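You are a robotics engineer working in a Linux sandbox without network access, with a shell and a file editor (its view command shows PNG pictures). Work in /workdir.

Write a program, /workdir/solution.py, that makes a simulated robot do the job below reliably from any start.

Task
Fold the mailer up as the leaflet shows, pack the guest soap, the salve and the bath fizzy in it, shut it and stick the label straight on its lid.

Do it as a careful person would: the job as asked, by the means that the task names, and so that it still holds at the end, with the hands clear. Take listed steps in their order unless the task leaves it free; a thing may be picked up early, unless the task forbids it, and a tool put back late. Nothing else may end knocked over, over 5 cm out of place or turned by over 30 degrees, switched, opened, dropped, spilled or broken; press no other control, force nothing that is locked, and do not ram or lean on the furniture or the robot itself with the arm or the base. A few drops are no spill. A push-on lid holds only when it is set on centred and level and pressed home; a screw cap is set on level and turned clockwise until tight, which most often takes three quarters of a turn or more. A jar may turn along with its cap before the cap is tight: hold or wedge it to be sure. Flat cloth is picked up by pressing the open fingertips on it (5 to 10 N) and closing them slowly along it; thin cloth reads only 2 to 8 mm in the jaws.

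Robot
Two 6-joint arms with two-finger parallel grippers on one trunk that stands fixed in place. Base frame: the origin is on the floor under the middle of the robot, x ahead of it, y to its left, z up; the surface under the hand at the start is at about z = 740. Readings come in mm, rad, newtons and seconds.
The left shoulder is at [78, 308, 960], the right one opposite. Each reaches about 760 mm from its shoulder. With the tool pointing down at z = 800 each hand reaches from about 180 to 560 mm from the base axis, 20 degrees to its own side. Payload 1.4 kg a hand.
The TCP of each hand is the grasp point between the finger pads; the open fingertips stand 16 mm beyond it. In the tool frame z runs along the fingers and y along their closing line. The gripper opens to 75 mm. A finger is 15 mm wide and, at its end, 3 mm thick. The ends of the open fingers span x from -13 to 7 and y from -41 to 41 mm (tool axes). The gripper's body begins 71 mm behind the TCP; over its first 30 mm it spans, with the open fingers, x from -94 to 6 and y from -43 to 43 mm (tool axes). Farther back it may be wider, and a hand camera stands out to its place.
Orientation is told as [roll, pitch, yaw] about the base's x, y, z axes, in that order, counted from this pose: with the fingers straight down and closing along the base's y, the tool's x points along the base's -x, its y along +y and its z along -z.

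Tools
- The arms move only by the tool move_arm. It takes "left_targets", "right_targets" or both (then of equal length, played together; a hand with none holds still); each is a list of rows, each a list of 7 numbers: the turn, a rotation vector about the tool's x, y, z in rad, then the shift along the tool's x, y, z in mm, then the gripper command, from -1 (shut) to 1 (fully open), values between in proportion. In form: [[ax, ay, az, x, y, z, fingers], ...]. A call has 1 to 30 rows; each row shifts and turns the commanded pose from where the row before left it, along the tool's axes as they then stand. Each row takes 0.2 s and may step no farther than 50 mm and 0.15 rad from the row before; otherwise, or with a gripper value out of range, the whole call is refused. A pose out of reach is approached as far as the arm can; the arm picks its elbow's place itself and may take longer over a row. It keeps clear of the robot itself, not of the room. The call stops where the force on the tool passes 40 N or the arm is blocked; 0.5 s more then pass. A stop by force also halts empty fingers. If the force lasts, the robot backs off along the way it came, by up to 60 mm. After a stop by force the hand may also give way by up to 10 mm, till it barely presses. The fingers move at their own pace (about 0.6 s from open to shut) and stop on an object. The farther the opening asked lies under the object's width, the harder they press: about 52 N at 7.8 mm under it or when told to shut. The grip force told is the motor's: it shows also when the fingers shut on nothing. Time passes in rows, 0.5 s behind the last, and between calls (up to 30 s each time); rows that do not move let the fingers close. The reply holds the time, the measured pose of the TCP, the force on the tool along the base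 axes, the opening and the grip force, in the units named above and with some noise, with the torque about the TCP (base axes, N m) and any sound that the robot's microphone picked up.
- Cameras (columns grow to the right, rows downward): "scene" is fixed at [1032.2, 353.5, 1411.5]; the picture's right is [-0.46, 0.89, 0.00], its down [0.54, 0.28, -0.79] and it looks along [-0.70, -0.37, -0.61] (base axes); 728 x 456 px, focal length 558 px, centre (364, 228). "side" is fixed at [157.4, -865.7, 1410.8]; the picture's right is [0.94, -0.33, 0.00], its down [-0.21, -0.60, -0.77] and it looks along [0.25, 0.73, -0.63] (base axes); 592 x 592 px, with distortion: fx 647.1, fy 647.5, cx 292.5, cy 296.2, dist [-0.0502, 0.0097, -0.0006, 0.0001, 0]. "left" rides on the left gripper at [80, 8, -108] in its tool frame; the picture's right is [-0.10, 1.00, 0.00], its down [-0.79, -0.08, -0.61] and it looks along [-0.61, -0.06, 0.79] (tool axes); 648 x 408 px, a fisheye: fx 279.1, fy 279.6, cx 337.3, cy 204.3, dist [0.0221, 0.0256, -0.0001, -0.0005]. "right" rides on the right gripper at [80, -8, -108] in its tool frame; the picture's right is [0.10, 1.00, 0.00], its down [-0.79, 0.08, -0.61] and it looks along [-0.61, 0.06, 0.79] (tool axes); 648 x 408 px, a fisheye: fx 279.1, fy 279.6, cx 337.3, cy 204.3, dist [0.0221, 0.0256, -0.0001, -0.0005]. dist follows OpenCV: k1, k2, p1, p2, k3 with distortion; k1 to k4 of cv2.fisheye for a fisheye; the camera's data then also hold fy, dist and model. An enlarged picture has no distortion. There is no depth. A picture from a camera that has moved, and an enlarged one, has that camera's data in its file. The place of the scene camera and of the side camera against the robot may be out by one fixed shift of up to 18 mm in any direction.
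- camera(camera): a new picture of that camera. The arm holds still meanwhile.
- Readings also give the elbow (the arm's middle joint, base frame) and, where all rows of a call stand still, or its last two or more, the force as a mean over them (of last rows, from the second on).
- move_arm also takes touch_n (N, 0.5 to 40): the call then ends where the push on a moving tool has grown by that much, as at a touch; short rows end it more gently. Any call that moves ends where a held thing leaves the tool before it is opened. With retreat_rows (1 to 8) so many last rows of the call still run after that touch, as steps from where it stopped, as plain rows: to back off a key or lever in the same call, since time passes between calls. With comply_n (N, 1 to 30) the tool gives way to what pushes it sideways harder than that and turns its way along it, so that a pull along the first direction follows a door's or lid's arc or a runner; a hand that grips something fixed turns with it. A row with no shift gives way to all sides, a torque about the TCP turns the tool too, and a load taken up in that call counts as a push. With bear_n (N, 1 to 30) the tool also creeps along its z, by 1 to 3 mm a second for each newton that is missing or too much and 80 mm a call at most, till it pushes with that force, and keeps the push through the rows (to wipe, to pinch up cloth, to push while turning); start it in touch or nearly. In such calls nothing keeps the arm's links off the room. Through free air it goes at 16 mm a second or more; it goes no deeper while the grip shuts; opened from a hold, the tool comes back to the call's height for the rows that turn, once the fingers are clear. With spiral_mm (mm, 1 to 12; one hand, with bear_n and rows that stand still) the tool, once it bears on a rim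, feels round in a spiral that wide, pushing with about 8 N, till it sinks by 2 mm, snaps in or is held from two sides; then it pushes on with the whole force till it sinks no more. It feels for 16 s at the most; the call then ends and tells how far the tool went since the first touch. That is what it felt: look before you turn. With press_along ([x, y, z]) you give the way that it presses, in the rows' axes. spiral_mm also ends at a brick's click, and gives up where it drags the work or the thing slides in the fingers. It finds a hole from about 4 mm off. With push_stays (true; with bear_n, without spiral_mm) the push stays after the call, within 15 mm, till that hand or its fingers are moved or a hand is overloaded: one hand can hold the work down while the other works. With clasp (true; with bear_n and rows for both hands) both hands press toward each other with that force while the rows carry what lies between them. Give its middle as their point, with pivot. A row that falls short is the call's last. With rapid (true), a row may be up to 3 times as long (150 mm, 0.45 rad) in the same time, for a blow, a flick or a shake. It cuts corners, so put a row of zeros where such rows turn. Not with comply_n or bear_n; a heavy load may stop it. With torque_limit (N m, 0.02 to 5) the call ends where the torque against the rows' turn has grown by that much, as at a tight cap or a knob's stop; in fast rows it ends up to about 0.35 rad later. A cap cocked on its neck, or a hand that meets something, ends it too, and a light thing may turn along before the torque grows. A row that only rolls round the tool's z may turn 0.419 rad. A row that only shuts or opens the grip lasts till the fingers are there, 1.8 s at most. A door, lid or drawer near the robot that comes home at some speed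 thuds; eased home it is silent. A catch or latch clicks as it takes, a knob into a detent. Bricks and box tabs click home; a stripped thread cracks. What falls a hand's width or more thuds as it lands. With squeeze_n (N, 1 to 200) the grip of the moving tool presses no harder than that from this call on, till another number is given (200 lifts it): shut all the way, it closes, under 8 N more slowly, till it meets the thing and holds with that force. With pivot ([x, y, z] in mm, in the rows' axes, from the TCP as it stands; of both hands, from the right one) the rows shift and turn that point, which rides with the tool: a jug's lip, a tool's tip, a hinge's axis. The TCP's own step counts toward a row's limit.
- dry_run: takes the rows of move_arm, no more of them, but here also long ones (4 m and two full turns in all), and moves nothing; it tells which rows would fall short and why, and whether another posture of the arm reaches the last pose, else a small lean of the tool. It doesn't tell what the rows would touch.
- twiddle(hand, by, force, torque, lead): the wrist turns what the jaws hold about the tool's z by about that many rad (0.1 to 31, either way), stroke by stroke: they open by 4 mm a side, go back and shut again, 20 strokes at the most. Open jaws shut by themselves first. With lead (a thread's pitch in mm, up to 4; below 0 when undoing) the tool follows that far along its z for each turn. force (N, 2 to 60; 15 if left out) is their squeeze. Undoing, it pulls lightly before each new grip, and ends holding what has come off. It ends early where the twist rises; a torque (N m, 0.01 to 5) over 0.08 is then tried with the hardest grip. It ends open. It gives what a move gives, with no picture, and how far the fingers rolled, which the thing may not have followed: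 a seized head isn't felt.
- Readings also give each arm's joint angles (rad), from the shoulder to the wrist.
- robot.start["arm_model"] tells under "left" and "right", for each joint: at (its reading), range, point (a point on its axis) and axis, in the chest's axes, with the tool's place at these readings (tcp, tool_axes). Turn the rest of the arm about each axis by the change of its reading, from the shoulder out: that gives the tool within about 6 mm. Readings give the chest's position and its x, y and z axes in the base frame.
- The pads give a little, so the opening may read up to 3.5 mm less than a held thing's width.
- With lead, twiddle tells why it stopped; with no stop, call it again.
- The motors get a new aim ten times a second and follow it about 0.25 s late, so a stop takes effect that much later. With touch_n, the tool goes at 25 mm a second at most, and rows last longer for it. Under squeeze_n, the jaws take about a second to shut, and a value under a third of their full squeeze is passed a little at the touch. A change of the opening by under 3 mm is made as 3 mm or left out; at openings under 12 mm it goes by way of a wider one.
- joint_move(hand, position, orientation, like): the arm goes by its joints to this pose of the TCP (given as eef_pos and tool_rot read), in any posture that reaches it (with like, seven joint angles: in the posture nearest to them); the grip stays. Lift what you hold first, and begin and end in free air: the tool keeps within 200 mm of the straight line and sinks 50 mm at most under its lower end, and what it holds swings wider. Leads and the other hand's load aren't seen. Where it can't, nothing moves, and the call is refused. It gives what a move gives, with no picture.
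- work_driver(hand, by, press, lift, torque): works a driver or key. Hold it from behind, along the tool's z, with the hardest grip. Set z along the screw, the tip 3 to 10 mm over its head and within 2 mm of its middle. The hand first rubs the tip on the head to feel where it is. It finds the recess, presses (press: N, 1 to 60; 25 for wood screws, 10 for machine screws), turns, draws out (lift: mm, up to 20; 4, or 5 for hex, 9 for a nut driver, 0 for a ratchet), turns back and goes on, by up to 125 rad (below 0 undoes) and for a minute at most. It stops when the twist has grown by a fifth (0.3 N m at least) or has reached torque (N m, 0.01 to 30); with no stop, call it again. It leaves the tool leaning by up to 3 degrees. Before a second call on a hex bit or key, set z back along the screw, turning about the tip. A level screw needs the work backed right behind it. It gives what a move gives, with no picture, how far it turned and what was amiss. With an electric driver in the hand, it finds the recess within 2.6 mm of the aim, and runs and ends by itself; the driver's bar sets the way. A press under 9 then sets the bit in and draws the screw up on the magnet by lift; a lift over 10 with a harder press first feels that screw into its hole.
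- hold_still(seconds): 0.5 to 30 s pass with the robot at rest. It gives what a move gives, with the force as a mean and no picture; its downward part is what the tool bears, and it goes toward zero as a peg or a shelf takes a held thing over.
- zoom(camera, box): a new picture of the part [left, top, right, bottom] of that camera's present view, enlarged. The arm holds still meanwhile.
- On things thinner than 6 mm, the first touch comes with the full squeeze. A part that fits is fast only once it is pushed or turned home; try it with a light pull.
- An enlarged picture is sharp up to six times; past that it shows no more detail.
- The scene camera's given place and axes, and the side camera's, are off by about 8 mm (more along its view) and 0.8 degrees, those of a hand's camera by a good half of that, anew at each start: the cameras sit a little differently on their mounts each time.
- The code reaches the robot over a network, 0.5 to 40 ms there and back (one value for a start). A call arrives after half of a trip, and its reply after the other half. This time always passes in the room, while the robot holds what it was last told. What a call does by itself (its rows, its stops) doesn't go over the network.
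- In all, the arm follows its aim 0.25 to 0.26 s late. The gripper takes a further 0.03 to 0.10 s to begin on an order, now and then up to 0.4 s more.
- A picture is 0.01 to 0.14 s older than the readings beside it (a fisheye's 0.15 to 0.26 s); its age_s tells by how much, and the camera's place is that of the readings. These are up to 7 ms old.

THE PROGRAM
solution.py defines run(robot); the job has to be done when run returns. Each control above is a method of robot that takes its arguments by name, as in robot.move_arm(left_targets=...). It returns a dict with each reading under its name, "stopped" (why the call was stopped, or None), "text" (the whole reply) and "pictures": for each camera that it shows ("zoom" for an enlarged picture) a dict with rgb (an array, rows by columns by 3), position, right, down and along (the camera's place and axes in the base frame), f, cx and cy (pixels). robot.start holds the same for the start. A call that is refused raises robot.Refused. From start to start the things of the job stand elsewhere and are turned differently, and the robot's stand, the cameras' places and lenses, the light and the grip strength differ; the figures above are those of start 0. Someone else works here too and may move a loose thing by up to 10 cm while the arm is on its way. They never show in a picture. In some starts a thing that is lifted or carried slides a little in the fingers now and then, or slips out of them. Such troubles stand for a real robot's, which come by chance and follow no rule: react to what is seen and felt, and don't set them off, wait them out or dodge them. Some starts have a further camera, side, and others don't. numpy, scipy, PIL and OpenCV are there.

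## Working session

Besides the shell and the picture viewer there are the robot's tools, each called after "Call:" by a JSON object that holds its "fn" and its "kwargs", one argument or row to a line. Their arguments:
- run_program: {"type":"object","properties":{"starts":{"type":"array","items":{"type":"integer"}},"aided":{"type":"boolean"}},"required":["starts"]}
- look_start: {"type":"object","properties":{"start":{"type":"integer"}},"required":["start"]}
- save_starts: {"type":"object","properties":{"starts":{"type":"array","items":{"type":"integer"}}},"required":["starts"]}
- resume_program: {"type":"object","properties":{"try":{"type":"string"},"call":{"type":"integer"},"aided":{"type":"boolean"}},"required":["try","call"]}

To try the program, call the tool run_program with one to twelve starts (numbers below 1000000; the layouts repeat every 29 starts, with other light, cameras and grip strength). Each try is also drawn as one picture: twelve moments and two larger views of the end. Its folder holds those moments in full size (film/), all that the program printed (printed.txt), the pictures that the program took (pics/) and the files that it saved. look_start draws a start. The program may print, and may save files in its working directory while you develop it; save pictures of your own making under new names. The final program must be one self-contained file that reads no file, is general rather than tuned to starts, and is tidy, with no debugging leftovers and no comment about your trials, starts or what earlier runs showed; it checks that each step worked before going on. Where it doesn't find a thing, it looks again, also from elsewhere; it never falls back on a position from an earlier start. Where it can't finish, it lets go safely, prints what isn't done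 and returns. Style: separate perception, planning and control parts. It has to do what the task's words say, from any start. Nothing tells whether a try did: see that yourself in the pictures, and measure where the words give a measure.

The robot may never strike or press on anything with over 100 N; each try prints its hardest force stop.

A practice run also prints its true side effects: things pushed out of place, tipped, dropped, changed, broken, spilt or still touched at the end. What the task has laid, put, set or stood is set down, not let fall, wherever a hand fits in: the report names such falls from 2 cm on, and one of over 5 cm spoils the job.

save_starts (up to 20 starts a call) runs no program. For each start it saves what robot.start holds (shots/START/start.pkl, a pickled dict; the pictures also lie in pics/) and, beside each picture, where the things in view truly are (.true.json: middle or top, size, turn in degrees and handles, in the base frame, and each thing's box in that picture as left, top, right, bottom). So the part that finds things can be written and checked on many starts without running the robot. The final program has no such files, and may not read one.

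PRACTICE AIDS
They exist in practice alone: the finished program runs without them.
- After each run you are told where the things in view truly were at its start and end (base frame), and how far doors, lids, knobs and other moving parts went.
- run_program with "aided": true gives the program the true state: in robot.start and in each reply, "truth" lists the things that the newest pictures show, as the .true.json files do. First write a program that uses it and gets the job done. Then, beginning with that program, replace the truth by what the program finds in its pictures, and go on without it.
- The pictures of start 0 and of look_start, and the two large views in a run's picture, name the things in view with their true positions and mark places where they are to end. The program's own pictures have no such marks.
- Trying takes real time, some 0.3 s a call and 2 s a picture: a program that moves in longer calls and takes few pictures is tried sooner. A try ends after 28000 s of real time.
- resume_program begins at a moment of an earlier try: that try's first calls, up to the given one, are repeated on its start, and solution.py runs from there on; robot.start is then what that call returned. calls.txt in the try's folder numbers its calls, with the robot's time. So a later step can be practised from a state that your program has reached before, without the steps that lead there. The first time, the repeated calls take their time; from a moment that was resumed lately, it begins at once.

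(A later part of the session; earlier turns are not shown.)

Call:
{"fn": "resume_program", "kwargs": {
  "try": "066_start3",
  "call": 265,
  "aided": true
}}

```text
start 3: the program ran to its end; ended at 511 s after 32 calls; force stops 0; side effects: none; picture: runs/067_start3/film.png
truly, at the start (base frame, mm): mailer middle [417.0, -44.0, 741.0], turned -102.0 degrees; guest soap middle [525.0, 282.0, 757.0], turned 115.0 degrees; mailer inside top [420.0, -45.0, 743.0], turned -102.0 degrees; salve middle [602.0, 278.0, 756.0], turned 107.0 degrees; bath fizzy middle [620.0, 357.0, 756.0], turned -68.0 degrees; label middle [502.0, -438.0, 815.0], turned -72.0 degrees; body wash bottle middle [249.0, 667.0, 1155.0], turned 3.0 degrees; body wash bottle middle [368.0, 668.0, 1155.0], turned -3.0 degrees; body lotion bottle middle [249.0, 666.0, 842.0], turned 0.0 degrees; body wash bottle middle [309.0, 713.0, 1155.0], turned -1.0 degrees; body lotion bottle middle [132.0, 661.0, 842.0], turned 1.0 degrees; body lotion bottle middle [367.0, 664.0, 842.0], turned 1.0 degrees; body lotion bottle middle [310.0, 706.0, 842.0], turned 7.0 degrees; body wash bottle middle [426.0, 713.0, 1155.0], turned 7.0 degrees; body wash bottle middle [485.0, 672.0, 1155.0], turned 0.0 degrees; body lotion bottle middle [74.0, 706.0, 842.0], turned 5.0 degrees
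truly, at the end (base frame, mm): mailer middle [372.0, -23.0, 741.0], turned -88.0 degrees; guest soap middle [525.0, 282.0, 757.0], turned 115.0 degrees; mailer inside top [376.0, -23.0, 743.0], turned -88.0 degrees; salve middle [602.0, 278.0, 756.0], turned 107.0 degrees; bath fizzy middle [620.0, 357.0, 756.0], turned -68.0 degrees; label middle [502.0, -438.0, 815.0], turned -72.0 degrees; mailer tuck flap middle [400.0, -22.0, 922.0], turned to 55.7 degrees (shut 90.0, open 0.0); mailer right lid wing middle [406.0, -108.0, 854.0], turned to 92.3 degrees (shut 90.0, open 0.0); mailer lid middle [425.0, -22.0, 854.0], turned to 1.3 degrees (shut 90.0, open 0.0); mailer right wall top middle [375.0, -119.0, 800.0], turned to 86.1 degrees (shut 90.0, open 0.0); mailer right inner wall middle [375.0, -115.0, 771.0], turned to 93.2 degrees (shut 90.0, open 0.0); mailer right outer wall middle [375.0, -122.0, 771.0], turned to 89.5 degrees (shut 90.0, open 0.0); mailer left lid wing middle [401.0, 61.0, 854.0], turned to 98.5 degrees (shut 90.0, open 0.0); mailer right front ear middle [343.0, -119.0, 769.0], turned to 89.5 degrees (shut 90.0, open 0.0); mailer right back ear middle [406.0, -117.0, 769.0], turned to 89.5 degrees (shut 90.0, open 0.0); mailer front wall middle [315.0, -25.0, 770.0], turned to 89.4 degrees (shut 90.0, open 0.0)
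truly, parts that move: mailer right lid wing turns from 90 (shut) to 0 (open) degrees: 6.6 at the start, 6.6 to 157.9 on the way, 92.3 at the end; mailer right wall top turns from 90 (shut) to 0 (open) degrees: 78.4 at the start, 78.4 to 86.1 on the way, 86.1 at the end; mailer right front ear turns from 90 (shut) to 0 (open) degrees: 89.5 at the start, 89.5 to 89.5 on the way, 89.5 at the end; mailer right outer wall turns from 90 (shut) to 0 (open) degrees: 89.6 at the start, 89.5 to 89.6 on the way, 89.5 at the end; mailer right inner wall turns from 90 (shut) to 0 (open) degrees: 100.7 at the start, 93.2 to 100.7 on the way, 93.2 at the end; mailer left lid wing turns from 90 (shut) to 0 (open) degrees: 0.1 at the start, 0.1 to 167.8 on the way, 98.5 at the end; mailer right back ear turns from 90 (shut) to 0 (open) degrees: 89.4 at the start, 89.4 to 89.5 on the way, 89.5 at the end; mailer left wall top turns from 90 (shut) to 0 (open) degrees: 74.3 at the start, 74.3 to 85.4 on the way, 85.4 at the end
```

```bash
cd /workdir && ./last.sh 4 380
```

```text
runs/067_start3 12:47
flap t454 #273 L[-24.6  61.1 156.8] F[-2. -1.  5.] g2.2 R[ 56.2  46.6 126. ] F[ 3. -7.  2.] g0.0 | rf=158 lid=1 rt=86 rbe=90 ri=93 ro=90 rfe=90 back=89 | box [382. -24. 743. -89.   1.]
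off t458 #275 L[-24.6  61.  156.8] F[-3. -1.  5.] g2.2 R[149.5   8.5 219.1] F[-2. -2. -4.] g0.0 | lid=1 rf=92 lt=85 back=89 lbe=90 li=94 lo=90 lfe=90 | box [382. -24. 743. -89.   1.]
observe [382. -24. 741. -89.   0.] {}
flap t485 #283 L[-55.5  51.7 128.6] F[-3. -6.  2.] g0.0 R[ 24.4  61.1 156.9] F[-2.  3.  8.] g2.2 | lf=168 lid=2 rf=92 lt=85 lbe=90 li=94 lo=90 back=90 lfe=90 | box [384. -23. 744. -89.   2.]
off t489 #285 L[-146.6   10.6  221. ] F[ 1.  1. -4.] g0.0 R[ 24.3  61.  156.9] F[-1.  3.  8.] g2.2 | lid=2 rf=92 lf=98 rt=86 back=90 rbe=90 ri=93 ro=90 rfe=90 | box [384. -23. 744. -89.   2.]
observe [384. -23. 743. -89.   2.] {}
CHECKPOINT flaps call 288
lean t504 #291 L[-332.   -86.8  222.2] F[ 1.  0. -1.] g0.0 R[ 23.5  94.9 159.9] F[ 1. -1.  6.] g2.0 | tuck=97 lid=5 rf=92 rt=86 lf=98 back=90 ri=93 rbe=90 ro=90 rfe=90 | box [385. -25. 761. -88.  21.]
fwd t507 #293 L[-331.9  -86.8  222.2] F[ 2.  0. -1.] g0.0 R[ 24.7  10.6 167.1] F[-1.  3.  1.] g2.0 | tuck=62 lid=12 rf=92 rt=86 lf=98 ri=93 back=91 ro=90 rbe=90 rfe=90 | box [373. -24. 741. -88.   0.]
observe [372. -23. 741. -88.   0.] {}
free t510 #295 L[-333.   -69.   222.2] F[ 1.  0. -0.] g0.0 R[ 48.    0.8 189.7] F[-2.  4. -3.] g24.1 | tuck=56 rf=92 lid=1 rt=86 ri=93 ro=90 lf=98 rfe=90 rbe=90 front=89 | box [372. -23. 741. -88.   0.]
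CHECKPOINT free call 297
```

```bash
cd /workdir
cat > tmp/l3.py <<'E'
import sys,re; sys.path.insert(0,'/workdir')
from des import *
mu=float(sys.argv[1]); y=float(sys.argv[2]); fl=93
A={'back':89,'front':89,'tuck':56,'lid':1,'left flap':fl,'right flap':fl,**{f'{h} {n}':90 for h in HANDS for n in('outer','top','inner','front ear','back ear')}}
job=scene((385,y,-90),(538,y-364,-72),740,mu=(mu,.4,.35),k=2e-3,angles=A,goods=[(388,y,756,0),(388,y+55,755,0),(388,y-55,755,0)][:int(sys.argv[3])]); job.boxes=[(385,y,-90)]
s=job.sim; rep=s.report; s.report=lambda *a:re.sub(r'(front|back|[lr](fe|be|o|t|i|f))=\d+ ','',rep(*a))
for n in('front','back'): s.m.jnt_stiffness[s.m.joint(n).id]=5
job.at=(0,0,120); job.span=180; job.views=((0,5),)
l,t=job.angles['lid'],job.angles['tuck']
st=[straddling_tuck(l,t,50,-28,38),straddling_tuck(8,90,60,-20,38),straddling_tuck(15,115,60,-10,38),straddling_tuck(26,128,42,-2),straddling_tuck(34,130)]
job.play('right',[st[0].but((0,0,15),back=15)]+st,'roof',each=1,snaps=[1,2,3,4,5])
job.play('right',[straddling_tuck(l,130) for l in (42,50,60,69)]+[pressing_lid(73,73,50),pressing_lid(91,73,50),pressing_lid(91,73,50,15)],'close',each=2,snaps=[2,3,4,-1])
s.save(5)
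E
python3 build.py; python3 tmp/l3.py .4 -24 0
```

```text
  1 t5 [384.3, -24.0, -90.0] tuck=56 | 
  2 t6 [382.9, -22.9, -89.9] lid=21 tuck=61 | Rfin0/tuck 2.2
  3 t7 [394.5, -24.2, -88.4] lid=41 tuck=56 | Rfin0/tuck 3.5, Rfin0/lid 15.9
  4 t8 [404.0, -23.9, -87.1] lid=52 tuck=57 | Rfin0/lid 5, Rfin0/tuck 1.4
  5 t9 [406.6, -24.3, -86.7] lid=59 tuck=57 | Rfin0/lid 5.7, Rfin0/tuck 4.5
roof t9 [406.6, -24.3, -86.7] lid=59 tuck=57 |  
  2 t11 [406.3, -23.8, -86.8] lid=79 tuck=57 | Rfin0/lid 4.9, Rfin0/tuck 5.6
  3 t12 [407.4, -23.0, -86.8] lid=84 tuck=55 | Rfin0/lid 3.5, Rfin0/tuck 3.4
  4 t14 [410.5, -20.3, -86.9] lid=74 tuck=55 | Rfin0/lid 3.3, Rfin0/tuck 4.3
  5 t15 [410.7, -20.3, -87.0] lid=85 tuck=48 | Rfin0/lid 6.7
  6 t15 [410.7, -20.3, -87.0] lid=87 tuck=34 | Rfin0/lid 17.8
close t15 [410.7, -20.3, -87.0] lid=87 tuck=34 |  
```

View /workdir/tmp/m.png

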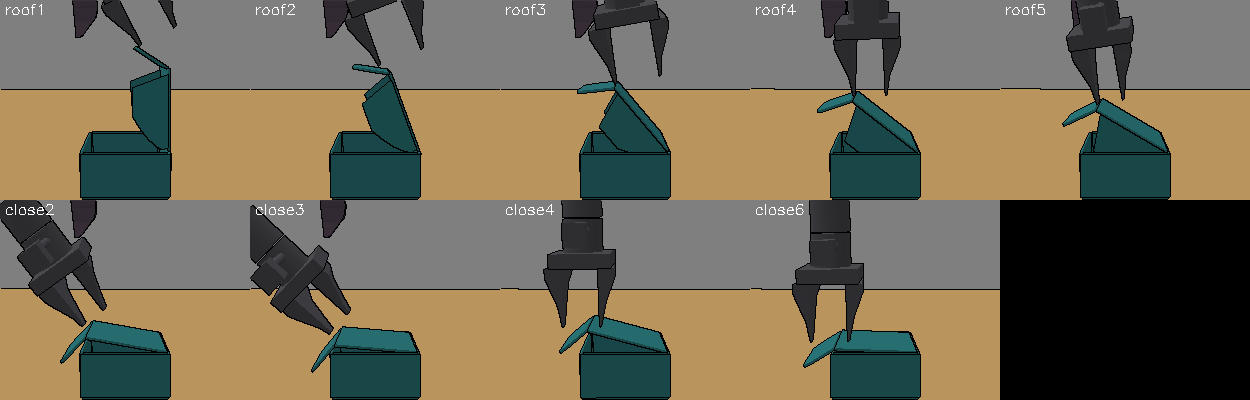

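```bash
cd /workdir && python3 - <<'E'
p='/workdir/src/45_folds.py'; s=open(p).read()
s=s.replace('(22, 223 + radius, 0)), 0, (12, slope','(36, 223 + radius, 0)), 0, (20, slope').replace('(22, 114.3 + radius, 0))','(36, 114.3 + radius, 0))').replace('Waypoint(spot, 0, (4, 0), opening','Waypoint(spot, 0, (10, 0), opening')
open(p,'w').write(s)
p='/workdir/tmp/l3.py'; s=open(p).read()
s=s[:s.index('st=[straddling')]+'''w=holding_flap(89,92,22,26).but((0,-3,-12)); job.play('left',[w.but(back=55),w,w.but(opening=0),w.but(opening=0,force=4*DOWN)],'hold')
job.views=((0,5),); st=[straddling_tuck(l,t,50,-28,40),straddling_tuck(3,90,60,-20,40),straddling_tuck(4,115,60,-12,40),straddling_tuck(6,132,36,-8,40)]
job.play('right',[st[0].but((0,0,15),back=15)]+st,'roof',each=1,snaps=[1,2,3,4])
job.go_both({'right':[straddling_tuck(26,132,None,-4,38)],'left':[w.but(pose=turn_about((0,57.5,59.3),(1,0,0),22)@w.pose,opening=0)]}); job.mark('fwd'); job.snap('fwd')
w=job.last['left'].but(opening=20); job.go('left',[w,w,w.but(back=55)]); job.rest('left'); job.mark('alone'); job.snap('alone')
job.play('right',[straddling_tuck(l,130) for l in (34,42,50,60,69)]+[pressing_lid(73,73,50),pressing_lid(91,73,50),pressing_lid(91,73,50,15)],'close',each=2,snaps=[2,4,5,-1])
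s.save(5)
'''
open(p,'w').write(s)
E
python3 build.py; python3 tmp/l3.py .4 -24 0
```

```text
route short left 1
hold t6 [384.3, -23.5, -90.0] tuck=56 |  
  1 t11 [384.6, -23.6, -90.1] lid=3 tuck=56 | 
  2 t12 [385.0, -23.4, -90.3] lid=4 tuck=85 | Rfin0/tuck 4.6
  3 t13 [381.5, -25.7, -87.6] lid=13 tuck=105 | Rfin0/tuck 13.6, Lfin1/tuck 11.8
  4 t14 [380.1, -27.1, -86.3] lid=18 tuck=118 | Rfin0/tuck 12.9, LIMnear Lbody~Rfin2+ 26, Rfin0/lid 8.3
roof t14 [380.1, -27.1, -86.3] lid=18 tuck=118 |  
fwd t15 [382.7, -25.7, -86.4] lid=35 tuck=125 | Lcam/table 71.4, LIMIT left 4 0, LIMnear Lj4~beam 7, FORCE left 79
alone t21 [432.8, -32.6, -104.1] lid=44 tuck=79 | LIMIT left 4 0, Lcam/table 131.4, LIMnear Lj4~beam 5, LIMnear Lwrist~beam 3, FORCE left 61, Lbody/tuck 1.7, LIMnear Lj5~Rfin2+ 23
  2 t24 [430.3, -33.4, -103.9] lid=60 tuck=75 | Rfin0/lid 2.6, Rfin0/tuck 1.9
  3 t24 [429.9, -33.5, -103.9] lid=66 tuck=75 | Rfin0/lid 1.7, Rfin0/tuck 0.7
  4 t25 [430.2, -33.6, -104.0] lid=72 tuck=75 | Rfin0/lid 2.2, Rfin0/tuck 1
  5 t27 [427.5, -30.3, -104.6] lid=75 tuck=73 | Rfin0/lid 2.3
  6 t28 [427.3, -30.2, -104.7] lid=85 tuck=55 | Rfin0/lid 9.4
  7 t28 [427.3, -30.2, -104.7] lid=86 tuck=41 | Rfin0/lid 20.2
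close t28 [427.3, -30.2, -104.7] lid=86 tuck=41 |  
```

View /workdir/tmp/m.png

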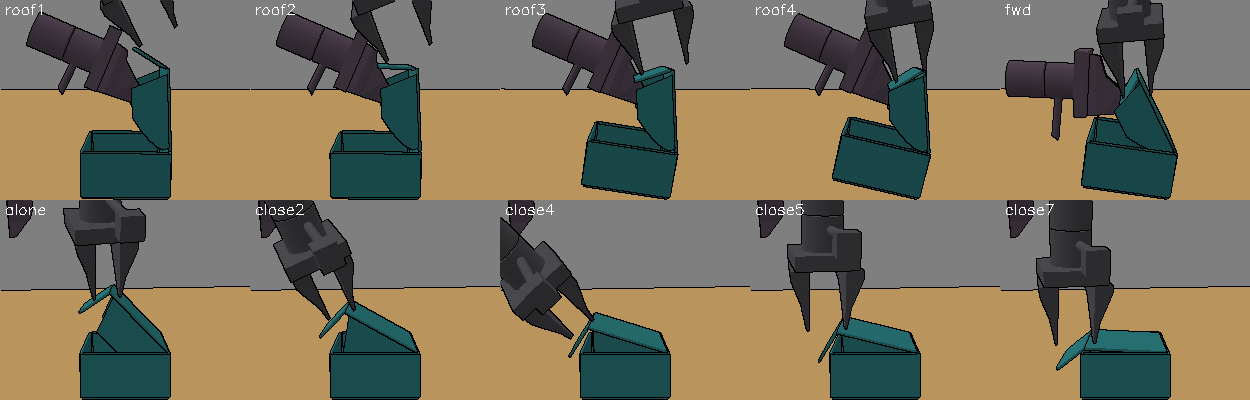

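```bash
cd /workdir && python3 - <<'E'
p='/workdir/src/45_folds.py'; s=open(p).read()
s=s.replace('(36, 223 + radius, 0)), 0, (20, slope','(20, 223 + radius, 0)), 0, (15, slope').replace('(36, 114.3 + radius, 0))','(20, 114.3 + radius, 0))')
s=s.replace('''def pressing_side(newtons):''','''def pressing_side(newtons, y=-8.0, lean=(0, -8)):''').replace('touch = Waypoint((92, -8, 61), -30, (0, -8))','touch = Waypoint((92, y, 61), -30, lean)')
open(p,'w').write(s)
p='/workdir/tmp/l2.py'; s=open(p).read()
s=s[:s.index("job.play('right',[holding_tuck(l,t,30)")].replace('(front|[lr](fe|be|o|t|i))','(front|back|[lr](fe|be|o|t|i|f))')+'''job.observe(); job.play('left',pressing_side(8,-40,(30,-10)),'hold')
job.play('right',[holding_tuck(l,t,30).but(force=3*DOWN) for l,t in np.linspace((0,0),(-35,121),7)],'lean',snaps=[-1])
w=holding_tuck(-16,72,30); job.play('right',[holding_tuck(-26,97,30),w,w.but(opening=24),w.but(back=55,opening=24)],'free',snaps=[-1]); job.observe(); l,t=job.angles['lid'],job.angles['tuck']
st=[straddling_tuck(*a) for a in((l,t,50,-28,42),(-3,84,60,-22,40),(1,100,60,-15,40),(3,120,60,-10,40),(6,142,30,-8,38))]
job.play('right',[st[0].but((0,0,15),back=15)]+st+[holding_tuck(10,0,15,-34,6),holding_tuck(10,0,15,-34)],'roof',each=2,snaps=[1,2,3,4,5,7])
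job.withdraw('left',(0,0,10),(40,0,40)); job.rest('left')
job.play('right',[holding_tuck(l,0,15,-34).but(force=5*DOWN) for l in(10,25,45)]+[pressing_lid(52,75,70),pressing_lid(63,75,70),pressing_lid(75,75,70),pressing_lid(91,75,70),pressing_lid(91,75,70,15)],'close',each=2,snaps=[3,4])
s.save(5)
'''
open(p,'w').write(s)
E
python3 build.py; python3 tmp/l2.py .25 -24 92
```

```text
clamp t6 [383.9, -24.1, -89.9] |  
hold t11 [383.8, -24.4, -90.0] |  
lean t16 [386.2, -24.9, -88.4] lid=-31 tuck=119 | Rfin1/tuck 4.4 !!margin 0 wp6 (385, -24.0, -90) [ 37.  42. 140. -88.  97. -87.]
free t21 [387.8, -27.5, -87.7] lid=-9 tuck=70 | Rfin1/tuck 15.9 
  2 t27 [386.4, -27.6, -87.6] lid=3 tuck=76 | Rfin0/tuck 2.7
  3 t28 [386.4, -27.6, -87.6] lid=9 tuck=92 | Rfin0/tuck 4.6
  4 t29 [406.2, -28.4, -83.6] lid=26 tuck=92 | Rfin0/tuck 11.5
  5 t29 [430.2, -27.7, -78.0] lid=35 tuck=86 | Rfin0/tuck 5.6, Rfin0/lid 0.9
  6 t30 [445.2, -27.1, -74.9] lid=48 tuck=72 | Rfin0/tuck 11.2, Rfin0/lid 3.2
  7 t30 [445.9, -27.0, -74.8] lid=48 tuck=70 | Rfin0/lid 3.5, Rfin0/tuck 5.8
roof t30 [445.9, -27.0, -74.8] lid=48 tuck=70 |  
  2 t37 [449.8, -25.2, -74.1] lid=30 tuck=70 | Rfin0/lid 3.2, Rfin0/tuck 2.4
  3 t39 [448.7, -25.3, -74.3] lid=31 tuck=70 | 
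  4 t40 [448.2, -25.4, -74.4] lid=31 tuck=70 | 
  5 t40 [447.7, -25.4, -74.5] lid=31 tuck=70 | 
  6 t41 [447.0, -25.4, -74.6] lid=31 tuck=70 | 
  7 t42 [446.5, -25.5, -74.7] lid=31 tuck=70 | 
close t42 [446.5, -25.5, -74.7] lid=31 tuck=70 |  
```

```bash
cd /workdir && python3 tmp/l2.py .5 -24 92 | cut -c1-150| sed -n 5,16p; python3 tmp/l2.py .25 -24 92 >/dev/null
```

```text
  2 t28 [326.0, -7.4, -94.7] lid=-17 tuck=82 | Rfin0/tuck 4.4, Lfin2/left flap 1.5, Lfin3/left flap 1.5, Lbody/tuck 2.2
  3 t29 [326.4, -6.9, -95.4] lid=-18 tuck=89 | Lbody/tuck 9.8, Rfin0/tuck 13.7, Lbody/left flap 0.4
  4 t30 [326.7, -5.9, -96.3] lid=-18 tuck=122 | Lbody/tuck 12.8, Rfin0/tuck 18, Lfin2/tuck 2.9, Lfin3/tuck 2.9, Lbody/left flap 0.4
  5 t30 [326.5, -5.8, -96.2] lid=-21 tuck=134 | Lbody/left flap 1.5, Rfin0/tuck 15.7, Rfin0/lid 12.8
  6 t31 [325.1, -5.6, -96.1] lid=-35 tuck=133 | Rfin0/lid 16.7, Rfin0/tuck 15.6
  7 t31 [325.0, -5.6, -96.1] lid=-37 tuck=131 | Rfin0/tuck 8.9
roof t31 [325.0, -5.6, -96.1] lid=-37 tuck=131 |  
  2 t38 [317.8, -5.1, -95.8] lid=-10 tuck=84 | Rfin0/tuck 20.6, Rfin2/tuck 0.4
  3 t40 [317.8, -5.1, -95.3] lid=-24 tuck=84 | Rfin2/tuck 0.5, Rfin3/tuck 0.6
  4 t41 [317.7, -5.2, -95.2] lid=-17 tuck=84 | 
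  5 t41 [317.7, -5.1, -95.2] lid=-12 tuck=84 | 
  6 t42 [317.6, -5.1, -95.1] lid=-10 tuck=85 | 
```

View /workdir/tmp/m.png

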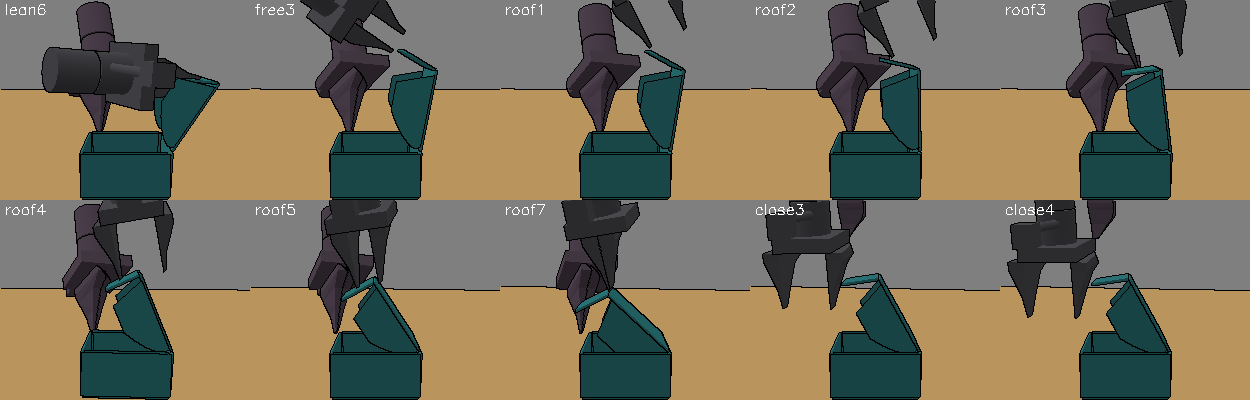

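```bash
cd /workdir && python3 - <<'E'
p='/workdir/tmp/l2.py'; s=open(p).read()
s=s[:s.index("job.observe(); job.play('left',pressing_side")]+'''job.observe(); w=holding_flap(89,92,22,30).but((0,-8,-22)); job.play('left',[w.but(back=55),w,w.but(opening=0),w.but(opening=0,force=2*DOWN)],'hold')
job.play('right',[holding_tuck(0,t,35) for t in np.linspace(0,82,5)],'lean',snaps=[-1])
w=holding_tuck(0,46,35); job.play('right',[w,w.but(opening=36),w.but(back=55,opening=36)],'free'); job.observe(); l,t=job.angles['lid'],job.angles['tuck']
st=[straddling_tuck(*a) for a in((0,44,50,-28,42),(0,70,60,-24,42),(0,100,60,-18,42),(0,125,55,-12,41),(2,150,30,-10,38))]
job.play('right',[st[0].but((0,8,12),back=15)]+st,'roof',each=2,snaps=[1,3,4,5])
w=job.last['left'].but(opening=20,force=np.zeros(3)); job.go('left',[w,w,w.but(back=55)]); job.rest('left'); job.mark('alone')
job.play('right',[holding_tuck(10,0,15,-34,12),holding_tuck(10,0,15,-34)],'flat',snaps=[-1])
job.play('right',[holding_tuck(l,0,15,-34).but(force=5*DOWN) for l in(10,25,45)]+[pressing_lid(52,75,70),pressing_lid(63,75,70),pressing_lid(75,75,70),pressing_lid(91,75,70),pressing_lid(91,75,70,15)],'close',each=2,snaps=[2,3,4,-1])
s.save(5)
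'''
open(p,'w').write(s)
E
python3 tmp/l2.py .3 -24 92 | cut -c1-170
```

```text
clamp t6 [383.9, -24.1, -89.9] |  
hold t16 [383.9, -24.0, -89.9] |  
lean t21 [386.6, -22.5, -89.3] tuck=81 | Rfin1/tuck 3.1 !!margin 4 wp4 (385, -24.0, -90) [ 41.  28. 154. -84.  96. -84.]
free t28 [393.0, -19.5, -92.5] tuck=33 | Rfin1/tuck 24.9, Lfin1/left flap 23.7, Lfin2/tuck 29.3, Lbody/tuck 26.8, Rfin2/tuck 10.7, LIMnear Lj5~Rbody 20 
  2 t32 [395.0, -18.6, -93.7] lid=7 tuck=46 | Rfin0/tuck 2.9
  3 t33 [394.4, -18.8, -93.3] lid=7 tuck=78 | Rfin0/tuck 9.2
  4 t34 [393.2, -19.3, -92.6] lid=9 tuck=116 | Rfin0/tuck 14
  5 t35 [390.5, -21.0, -90.7] lid=11 tuck=136 | Rfin0/tuck 11.7, LIMnear Lbody~Rfin2+ 25, Rfin0/lid 4.2
roof t35 [390.5, -21.0, -90.7] lid=11 tuck=136 |  
alone t40 [443.3, -20.7, -87.6] lid=33 tuck=96 | LIMnear Lbody~Rfin2+ 24, LIMnear Lbody~Rbody 23
flat t41 [456.9, -22.8, -85.5] lid=50 tuck=80 |  
  2 t44 [458.1, -22.4, -85.4] lid=30 tuck=80 | Rfin0/lid 3, Rfin0/tuck 2.6
  3 t46 [457.4, -22.4, -85.6] lid=30 tuck=80 | 
  4 t46 [457.0, -22.4, -85.6] lid=30 tuck=80 | 
  5 t47 [456.7, -22.4, -85.7] lid=30 tuck=80 | 
  6 t48 [456.3, -22.4, -85.8] lid=30 tuck=80 | 
  7 t49 [456.0, -22.4, -85.8] lid=30 tuck=80 | 
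close t49 [456.0, -22.4, -85.8] lid=30 tuck=80 |  
```

View /workdir/tmp/m.png

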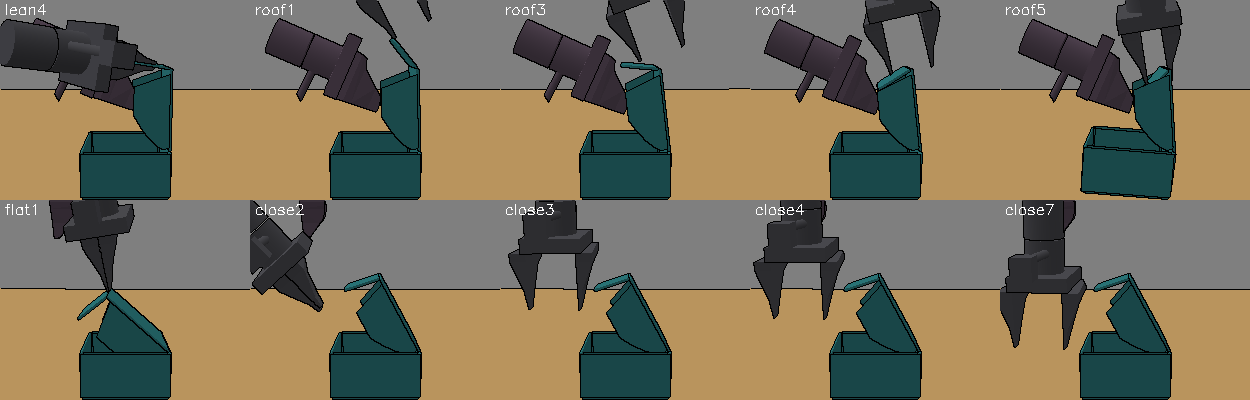

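```bash
cd /workdir && python3 - <<'E'
p='/workdir/des.py'; s=open(p).read()
s=s.replace("each=False,snaps=(),**o):\n        s.travel(","each=False,snaps=(),go=False,**o):\n        go or s.travel(")
open(p,'w').write(s)
p='/workdir/tmp/l2.py'; s=open(p).read()
s=s.replace("'free')","'free',go=1)").replace("'lean',","'lean',go=1,").replace("'close',","'close',go=1,")
s=s.replace("(0,70,60,-24,42),(0,100,60,-18,42),(0,125,55,-12,41),(2,150,30,-10,38)","(2,70,60,-24,42),(3,100,60,-18,42),(3,125,55,-10,42),(3,150,34,-7,41)")
a=s.index("w=job.last['left']"); b=s.index("job.play('right',[holding_tuck(10,0,15,-34,12)"); c=s.index("job.play('right',[holding_tuck(l,0,15,-34)")
s=s[:a]+"job.play('right',[holding_tuck(5,0,15,-39,14),holding_tuck(5,0,15,-39)],'flat',go=1,snaps=[-1])\n"+s[a:b]+s[c:].replace('-34','-39').replace(',75,70',',70,70')
open(p,'w').write(s)
E
python3 tmp/l2.py .3 -24 92 | cut -c1-170 | tail -16
```

```text
lean t20 [386.5, -22.5, -89.3] tuck=82 | Rfin1/tuck 2.7 !!margin 4 wp4 (385, -24.0, -90) [ 41.  28. 154. -84.  96. -84.]
free t23 [387.6, -22.5, -88.9] tuck=47 |  
  2 t27 [387.7, -22.4, -89.1] tuck=64 | Rfin0/tuck 2.6
  3 t28 [387.8, -22.1, -89.1] tuck=96 | Rfin0/tuck 6.4, LIMnear Lbody~Rfin2+ 23
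  4 t29 [387.8, -21.9, -89.1] lid=3 tuck=119 | Rfin0/tuck 7.3, LIMnear Lbody~Rfin2+ 18
  5 t30 [387.1, -22.3, -88.6] lid=4 tuck=138 | Rfin0/tuck 7.8, LIMnear Lbody~Rfin2+ 17, Rfin1/lid 1.2
roof t30 [387.1, -22.3, -88.6] lid=4 tuck=138 |  
flat t31 [388.9, -21.8, -89.4] lid=5 tuck=166 | Rfin1/lid 11.1, LIMnear Lbody~Rbody 26 
alone t40 [395.9, -25.8, -90.0] lid=9 tuck=166 | LIMnear Lbody~Rbody 26
  2 t42 [399.7, -28.1, -90.1] lid=51 tuck=166 | Rfin0/lid 33.5, Rfin0/tuck 31.8
  3 t44 [387.8, -26.7, -91.8] lid=45 tuck=98 | Rfin0/lid 31, Rfin0/tuck 26.9
  4 t44 [380.9, -26.5, -93.1] lid=53 tuck=98 | Rfin0/lid 3
  5 t45 [375.1, -26.1, -93.9] lid=62 tuck=98 | Rfin0/lid 5.5
  6 t46 [369.3, -25.5, -94.2] lid=80 tuck=99 | Rfin0/lid 11.8, Rfin0/tuck 2.9
  7 t46 [367.3, -25.5, -94.3] lid=90 tuck=98 | Rfin0/lid 14.4, Rfin0/tuck 7.9, Rfin0/front 11.1
close t46 [367.3, -25.5, -94.3] lid=90 tuck=98 |  
```

```bash
cd /workdir && python3 - <<'E'
p='/workdir/src/45_folds.py'; s=open(p).read()
s=s.replace('(20, 223 + radius, 0)), 0, (15, slope','(36, 223 + radius, 0)), 0, (15, slope').replace('(20, 114.3 + radius, 0))','(30, 114.3 + radius, 0))').replace('spot = np.array([25, 223 + radius','spot = np.array([32, 223 + radius')
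s=s.replace('''def pressing_side(newtons, y=-8.0, lean=(0, -8)):''','''def pressing_side(newtons):''').replace('touch = Waypoint((92, y, 61), -30, lean)','touch = Waypoint((92, -8, 61), -30, (0, -8))')
s=s.replace('''def pressing_lid(''','''def steadying_lid(opening=0.0):
    """Fingers that pinch a folded flap from the front, below the tuck's way."""
    return holding_flap(89, 92, 22, opening).but((0, -8, -22))


def roll_tuck():
    """The front finger pushes the half-bent tuck round, till both fingers squeeze it flat on the lid."""
    steps = [straddling_tuck(*step) for step in ((0, 44, 50, -28), (2, 70, 60, -24), (3, 100, 60, -18),
                                                 (3, 125, 55, -10), (3, 150, 34, -7))]
    return [steps[0].but((0, 8, 12), back=15), *steps, holding_tuck(5, 0, 15, -39, 14), holding_tuck(5, 0, 15, -39)]


def pressing_lid(''')
a=s.index('def straddling_tuck'); b=s.index('def steadying_lid')
s=s[:a]+'''def straddling_tuck(lid, tuck, opening, lean):
    """The front finger is on the tuck, the other one behind the lid."""
    frame = panel_frames({"back": 89, "lid": lid, "tuck": tuck})["tuck"]
    return Waypoint(apply(frame, (36, 265, 0)), 0, (15, lean), opening, finger=FORWARD)


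'''+s[b:]
open(p,'w').write(s)
E
cat > exp/e40.py <<'E'
def run(robot):
    job=self=begin(robot); rig=job.rig
    PEEK.update(['lean','flat','c1','c3','end'])
    w=steadying_lid(30); job.do('left',[w.but(back=55),w,steadying_lid(),steadying_lid()]); job.mark('hold')
    job.go('right',[job.last['right'].but(opening=14,force=np.zeros(3)),holding_tuck(0,0,35,12,14),holding_tuck(0,0,35),holding_tuck(0,0,35)])
    job.go('right',[holding_tuck(0,t,35) for t in np.linspace(0,80,5)]); rig.wait(3); job.mark('lean')
    w=holding_tuck(0,44,35); job.go('right',[w,w.but(opening=36),w.but(back=55,opening=36)]); job.mark('free')
    st=roll_tuck(); job.do('right',st[:1])
    for i,w in enumerate(st[1:]): job.go('right',[w]); job.mark(f'r{i}')
    job.go('right',[w]); rig.wait(5); job.mark('flat'); checkpoint(job,'flat')
    w=steadying_lid(20); job.go('left',[w,w,w.but(back=55)]); job.rest('left'); job.observe()
    job.go('right',[holding_tuck(l,0,15,-39).but(force=5*DOWN) for l in(10,25,45)]); job.mark('fwd')
    for i,w in enumerate([pressing_lid(52,70,70),pressing_lid(63,70,70),pressing_lid(75,70,70),pressing_lid(91,70,70),pressing_lid(91,70,70,15)]): job.go('right',[w]); job.mark(f'c{i}')
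    job.withdraw('right',(0,0,10),(0,0,60)); job.rest('right'); job.observe(); job.mark('end'); checkpoint(job,'end')
E
python3 build.py exp/e40.py runs/067_start3/ck_flaps.pkl
```

```text
resume at call 288
```

Call:
{"fn": "resume_program", "kwargs": {
  "try": "067_start3",
  "call": 288,
  "aided": true
}}

```text
start 3: the program ran to its end; ended at 562 s after 39 calls; force stops 0; side effects: wj mailer lid is still touched; wj mailer flap is still touched; picture: runs/068_start3/film.png
truly, at the start (base frame, mm): mailer middle [417.0, -44.0, 741.0], turned -102.0 degrees; guest soap middle [525.0, 282.0, 757.0], turned 115.0 degrees; mailer inside top [420.0, -45.0, 743.0], turned -102.0 degrees; salve middle [602.0, 278.0, 756.0], turned 107.0 degrees; bath fizzy middle [620.0, 357.0, 756.0], turned -68.0 degrees; label middle [502.0, -438.0, 815.0], turned -72.0 degrees; body wash bottle middle [249.0, 667.0, 1155.0], turned 3.0 degrees; body wash bottle middle [368.0, 668.0, 1155.0], turned -3.0 degrees; body lotion bottle middle [249.0, 666.0, 842.0], turned 0.0 degrees; body wash bottle middle [309.0, 713.0, 1155.0], turned -1.0 degrees; body lotion bottle middle [132.0, 661.0, 842.0], turned 1.0 degrees; body lotion bottle middle [367.0, 664.0, 842.0], turned 1.0 degrees; body lotion bottle middle [310.0, 706.0, 842.0], turned 7.0 degrees; body wash bottle middle [426.0, 713.0, 1155.0], turned 7.0 degrees; body wash bottle middle [485.0, 672.0, 1155.0], turned 0.0 degrees; body lotion bottle middle [74.0, 706.0, 842.0], turned 5.0 degrees
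truly, at the end (base frame, mm): mailer middle [294.0, -243.0, 856.0], turned -180.0 degrees; guest soap middle [525.0, 282.0, 757.0], turned 115.0 degrees; mailer inside top [295.0, -247.0, 856.0], turned -180.0 degrees; salve middle [602.0, 278.0, 756.0], turned 107.0 degrees; bath fizzy middle [620.0, 357.0, 756.0], turned -68.0 degrees; label middle [502.0, -438.0, 815.0], turned -72.0 degrees; mailer tuck flap middle [327.0, -307.0, 976.0], turned to 172.0 degrees (shut 90.0, open 0.0); mailer lid middle [320.0, -311.0, 948.0], turned to 17.2 degrees (shut 90.0, open 0.0); mailer right lid wing middle [236.0, -290.0, 970.0], turned to 92.2 degrees (shut 90.0, open 0.0); mailer right wall top middle [217.0, -259.0, 935.0], turned to 86.1 degrees (shut 90.0, open 0.0); mailer back wall middle [298.0, -305.0, 868.0], turned to 90.3 degrees (shut 90.0, open 0.0); mailer right inner wall middle [214.0, -252.0, 907.0], turned to 93.2 degrees (shut 90.0, open 0.0); mailer right outer wall middle [207.0, -252.0, 908.0], turned to 89.5 degrees (shut 90.0, open 0.0); mailer right front ear middle [212.0, -221.0, 915.0], turned to 89.5 degrees (shut 90.0, open 0.0); mailer left lid wing middle [403.0, -289.0, 926.0], turned to 92.5 degrees (shut 90.0, open 0.0); mailer front wall middle [305.0, -196.0, 898.0], turned to 89.5 degrees (shut 90.0, open 0.0)
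truly, parts that move: mailer right lid wing turns from 90 (shut) to 0 (open) degrees: 6.6 at the start, 6.6 to 157.9 on the way, 92.2 at the end; mailer right wall top turns from 90 (shut) to 0 (open) degrees: 86.1 at the start, 86.1 to 86.1 on the way, 86.1 at the end; mailer right outer wall turns from 90 (shut) to 0 (open) degrees: 89.5 at the start, 89.5 to 89.5 on the way, 89.5 at the end; mailer right inner wall turns from 90 (shut) to 0 (open) degrees: 93.2 at the start, 93.2 to 93.2 on the way, 93.2 at the end; mailer left lid wing turns from 90 (shut) to 0 (open) degrees: 0.1 at the start, 0.1 to 167.8 on the way, 92.5 at the end; mailer left wall top turns from 90 (shut) to 0 (open) degrees: 85.4 at the start, 85.3 to 85.4 on the way, 85.3 at the end; mailer tuck flap turns from 90 (shut) to 0 (open) degrees: 0.2 at the start, -0.4 to 172 on the way, 172 at the end; mailer left outer wall turns from 90 (shut) to 0 (open) degrees: 89.5 at the start, 89.5 to 89.5 on the way, 89.5 at the end
```

```bash
cd /workdir && ./last.sh 5 300 | sed -E 's/ [lr](t|i|o|fe|be)=[0-9]+//g'
```

```text
runs/068_start3 12:55
route short left 2
hold t508 #292 L[-86.3  32.9 100.8] F[-3. -4.  2.] g2.0 R[ 25.7  58.8 157. ] F[ 1. -0.  7.] g2.2 | lf=93 lid=2 rf=92 back=90 front=89 | box [384. -23. 743. -89.   2.]
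lean t516 #295 L[-82.1  32.6 101.4] F[-1. -3.  2.] g2.0 R[ 35.9  49.3 170.1] F[-1.  2.  3.] g2.0 | lf=92 tuck=79 rf=92 back=90 front=89 | box [385. -28. 742. -90.   0.]
free t519 #297 L[-83.4  33.1 101.3] F[-1. -2.  2.] g2.0 R[ 63.   20.8 210.7] F[-4.  5.  0.] g36.1 | lf=91 tuck=44 rf=92 back=90 front=89 | box [386. -27. 742. -89.   0.]
r0 t524 #300 L[-83.6  33.1 101.2] F[-2. -2.  3.] g2.0 R[ 37.1  54.  214.3] F[1. 0. 3.] g49.8 | lf=92 tuck=45 rf=92 back=90 front=89 | box [386. -27. 741. -89.   0.]
r1 t525 #301 L[-83.7  33.1 101.2] F[-2. -2.  3.] g2.0 R[ 36.7  48.7 200.3] F[-2.  3.  4.] g60.2 | lf=92 tuck=69 rf=92 back=90 front=89 | box [385. -26. 741. -90.   0.]
r2 t526 #302 L[-83.8  33.1 101.2] F[-1. -2.  1.] g2.0 R[ 36.7  47.2 176. ] F[ 3. -4.  3.] g60.2 | lf=92 tuck=99 rf=92 back=90 front=89 | box [385. -26. 742. -90.   0.]
r3 t528 #303 L[-83.9  33.1 101.2] F[-1. -2.  2.] g2.0 R[ 36.1  48.9 153. ] F[ 3. -4.  3.] g54.3 | lf=92 tuck=124 rf=92 back=90 front=89 | box [385. -26. 742. -90.   0.]
r4 t529 #304 L[-84.   33.1 100.7] F[-2. -2.  1.] g2.0 R[ 36.5  50.  137.6] F[ 2. -5.  3.] g34.2 | lf=91 tuck=142 rf=92 back=90 front=89 | box [388. -27. 742. -88.   0.]
r5 t530 #305 L[-84.9  32.9 100.7] F[-1. -1.  1.] g2.0 R[ 32.8  54.4 132.3] F[ 5. -6.  1.] g14.3 | lf=92 tuck=166 rf=92 back=90 front=90 | box [387. -25. 741. -89.   0.]
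r6 t531 #306 L[-85.3  32.3 100. ] F[ 0. -2. -1.] g2.0 R[ 32.9  53.  131.9] F[2. 0. 7.] g7.6 | lf=92 tuck=172 lid=2 rf=92 back=90 front=90 | box [388. -24. 742. -90.   0.]
flat t537 #308 L[-85.4  32.3  99.9] F[-2. -1.  0.] g2.0 R[ 32.8  52.7 132. ] F[2. 1. 7.] g7.6 | lf=92 tuck=172 lid=3 rf=92 back=90 front=90 | box [388. -24. 742. -90.   0.]
CHECKPOINT flat call 310
observe [390. -24. 741. -89.   0.] {}
fwd t550 #315 L[-334.9  -93.2  221.8] F[ 1. -3. -1.] g0.0 R[ 31.3   8.1 108. ] F[-1.  1.  4.] g7.0 | tuck=172 lid=45 rf=92 front=90 back=91 lf=92 | box [398. -23. 741. -88.   0.]
c0 t552 #316 L[-335.   -93.2  221.8] F[ 0. -4. -2.] g0.0 R[ 29.8 -26.3 107.1] F[ 5. -6.  0.] g70.6 | tuck=104 lid=26 rf=92 front=90 back=91 lf=92 | box [370. -23. 741. -92.   0.]
c1 t553 #317 L[-334.9  -93.2  221.8] F[ 1. -4. -1.] g0.0 R[ 29.9 -31.   95.5] F[-2.  8.  2.] g69.2 | rf=92 lid=25 tuck=108 back=91 front=90 lf=92 | box [360. -23. 742. -93.   0.]
c2 t554 #319 L[-335.   -93.2  221.8] F[-0. -4. -1.] g0.0 R[ 28.3 -35.9  84.2] F[-0.  1.  5.] g70.0 | rf=92 lid=24 tuck=112 back=91 front=90 lf=92 | box [349. -21. 741. -93.   0.]
c3 t554 #320 L[-335.   -93.2  221.8] F[ 1. -4. -2.] g0.0 R[ 30.5 -25.5  73.5] F[ 3. -0. 18.] g70.3 | rf=92 lid=43 tuck=113 back=91 front=90 lf=92 | box [349. -21. 756. -93.  15.]
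c4 t555 #322 L[-334.9  -93.2  221.8] F[ 0. -4. -1.] g0.0 R[ 32.3 -17.3  66.3] F[ 2.  2. 19.] g70.3 | rf=92 lid=57 tuck=113 front=90 back=90 lf=92 | box [352. -21. 765. -93.  25.]
   [323] stopped in row 4 (right hand): the held thing left the tool; the commanded pose is now the measured one
observe [ 295. -243.  856. -180.   22.] {}
end t561 #325 L[   4.2 -552.4  221.8] F[-0. -0.  0.] g0.0 R[  5.3  65.3 219.2] F[ 3.  0. -2.] g9.0 | tuck=172 lid=17 rf=92 back=90 lf=92 front=90 | box [ 295. -243.  856. -180.   22.]
CHECKPOINT end call 327
```

View /workdir/tmp/m.png

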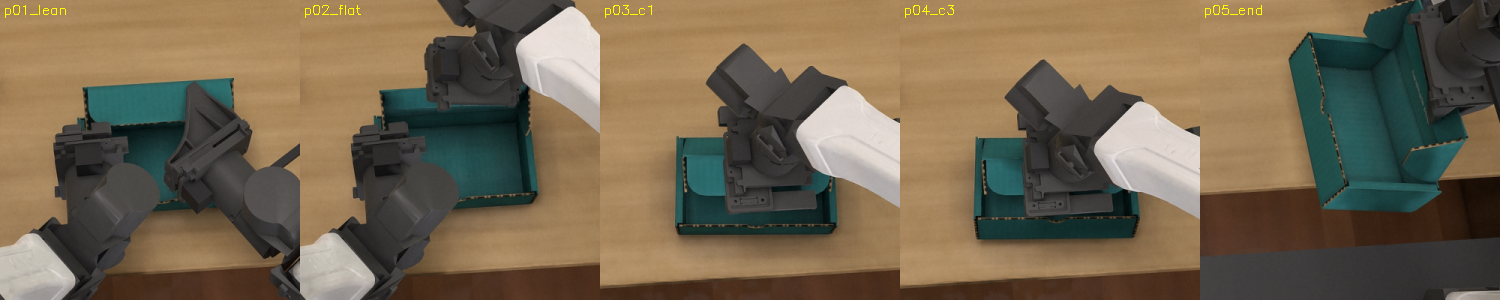

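```bash
cd /workdir
python3 - <<'E'
p='/workdir/src/45_folds.py'; s=open(p).read()
s=s[:s.index('def pressing_lid')]+'''def pressing_lid(lid, radius, opening=0.0, lean=0.0, newtons=0.0):
    """The rear finger is on the lid, `radius` from its hinge."""
    spot = apply(panel_frames({"back": 89, "lid": lid})["lid"], (30, 114.3 + radius, 0))
    return Waypoint(spot, 0, (12, lean), opening, newtons * DOWN, finger=-FORWARD)


def lower_lid():
    """The lid is swung down by its flattened tuck, which is let go only once it is inside the front wall."""
    return [holding_tuck(lid, 0, 15, -39).but(force=3 * DOWN) for lid in (10, 25, 48)] + [
        pressing_lid(*step) for step in ((58, 71, 16, -50, 3), (67, 74, 24, -50, 3), (68, 77, 36, -34, 3),
                                         (69, 79, 46, -15, 3), (72, 80, 56, 0, 3), (82, 80, 56, 0, 4),
                                         (91, 80, 56, 0, 6), (91, 80, 56, 0, 20))]
'''
open(p,'w').write(s)
E
cat > exp/e41.py <<'E'
def run(robot):
    job=self=begin(robot); rig=job.rig
    PEEK.update(['c4','c7','end'])
    w=steadying_lid(20); job.go('left',[w,w,w.but(back=55)]); job.rest('left')
    st=lower_lid(); job.go('right',st[:2])
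    for i,w in list(enumerate(st))[2:]: job.go('right',[w]); job.mark(f'c{i}')
    rig.wait(3); job.withdraw('right',(0,0,10),(0,0,90)); job.observe(); job.mark('up'); job.rest('right'); job.observe(); job.mark('end'); checkpoint(job,'end')
E
python3 build.py exp/e41.py runs/068_start3/ck_flat.pkl
```

```text
resume at call 310
```

Call:
{"fn": "resume_program", "kwargs": {
  "try": "068_start3",
  "call": 310,
  "aided": true
}}

```text
start 3: the program ran to its end; ended at 569 s after 23 calls; force stops 0; side effects: none; picture: runs/069_start3/film.png
truly, at the start (base frame, mm): mailer middle [417.0, -44.0, 741.0], turned -102.0 degrees; guest soap middle [525.0, 282.0, 757.0], turned 115.0 degrees; mailer inside top [420.0, -45.0, 743.0], turned -102.0 degrees; salve middle [602.0, 278.0, 756.0], turned 107.0 degrees; bath fizzy middle [620.0, 357.0, 756.0], turned -68.0 degrees; label middle [502.0, -438.0, 815.0], turned -72.0 degrees; body wash bottle middle [249.0, 667.0, 1155.0], turned 3.0 degrees; body wash bottle middle [368.0, 668.0, 1155.0], turned -3.0 degrees; body lotion bottle middle [249.0, 666.0, 842.0], turned 0.0 degrees; body wash bottle middle [309.0, 713.0, 1155.0], turned -1.0 degrees; body lotion bottle middle [132.0, 661.0, 842.0], turned 1.0 degrees; body lotion bottle middle [367.0, 664.0, 842.0], turned 1.0 degrees; body lotion bottle middle [310.0, 706.0, 842.0], turned 7.0 degrees; body wash bottle middle [426.0, 713.0, 1155.0], turned 7.0 degrees; body wash bottle middle [485.0, 672.0, 1155.0], turned 0.0 degrees; body lotion bottle middle [74.0, 706.0, 842.0], turned 5.0 degrees
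truly, at the end (base frame, mm): mailer middle [373.0, -23.0, 741.0], turned -92.0 degrees; guest soap middle [525.0, 282.0, 757.0], turned 115.0 degrees; mailer inside top [377.0, -23.0, 743.0], turned -92.0 degrees; salve middle [602.0, 278.0, 756.0], turned 107.0 degrees; bath fizzy middle [620.0, 357.0, 756.0], turned -68.0 degrees; label middle [502.0, -438.0, 815.0], turned -72.0 degrees; mailer right lid wing middle [367.0, -109.0, 813.0], turned to 92.3 degrees (shut 90.0, open 0.0); mailer right wall top middle [370.0, -118.0, 800.0], turned to 86.1 degrees (shut 90.0, open 0.0); mailer right outer wall middle [370.0, -122.0, 771.0], turned to 89.5 degrees (shut 90.0, open 0.0); mailer right inner wall middle [370.0, -115.0, 771.0], turned to 93.2 degrees (shut 90.0, open 0.0); mailer left lid wing middle [373.0, 63.0, 813.0], turned to 92.5 degrees (shut 90.0, open 0.0); mailer left wall top middle [376.0, 72.0, 800.0], turned to 85.3 degrees (shut 90.0, open 0.0); mailer tuck flap middle [328.0, -22.0, 837.0], turned to 103.8 degrees (shut 90.0, open 0.0); mailer left front ear middle [344.0, 73.0, 769.0], turned to 89.5 degrees (shut 90.0, open 0.0); mailer left outer wall middle [376.0, 75.0, 771.0], turned to 89.5 degrees (shut 90.0, open 0.0); mailer left inner wall middle [376.0, 68.0, 772.0], turned to 94.0 degrees (shut 90.0, open 0.0)
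truly, parts that move: mailer tuck flap turns from 90 (shut) to 0 (open) degrees: 0.3 at the start, -0.4 to 172 on the way, 103.8 at the end; mailer lid turns from 90 (shut) to 0 (open) degrees: 2.1 at the start, 0 to 91.5 on the way, 54.5 at the end; mailer right lid wing turns from 90 (shut) to 0 (open) degrees: 92.3 at the start, 92.3 to 92.3 on the way, 92.3 at the end; mailer left lid wing turns from 90 (shut) to 0 (open) degrees: 98.5 at the start, 90.7 to 98.5 on the way, 92.5 at the end; mailer right wall top turns from 90 (shut) to 0 (open) degrees: 86.1 at the start, 86.1 to 86.1 on the way, 86.1 at the end; mailer back wall turns from 90 (shut) to 0 (open) degrees: 89.7 at the start, 89.7 to 91.4 on the way, 91.4 at the end; mailer right back ear turns from 90 (shut) to 0 (open) degrees: 89.5 at the start, 89.5 to 89.5 on the way, 89.5 at the end; mailer right inner wall turns from 90 (shut) to 0 (open) degrees: 93.2 at the start, 93.2 to 93.2 on the way, 93.2 at the end
```

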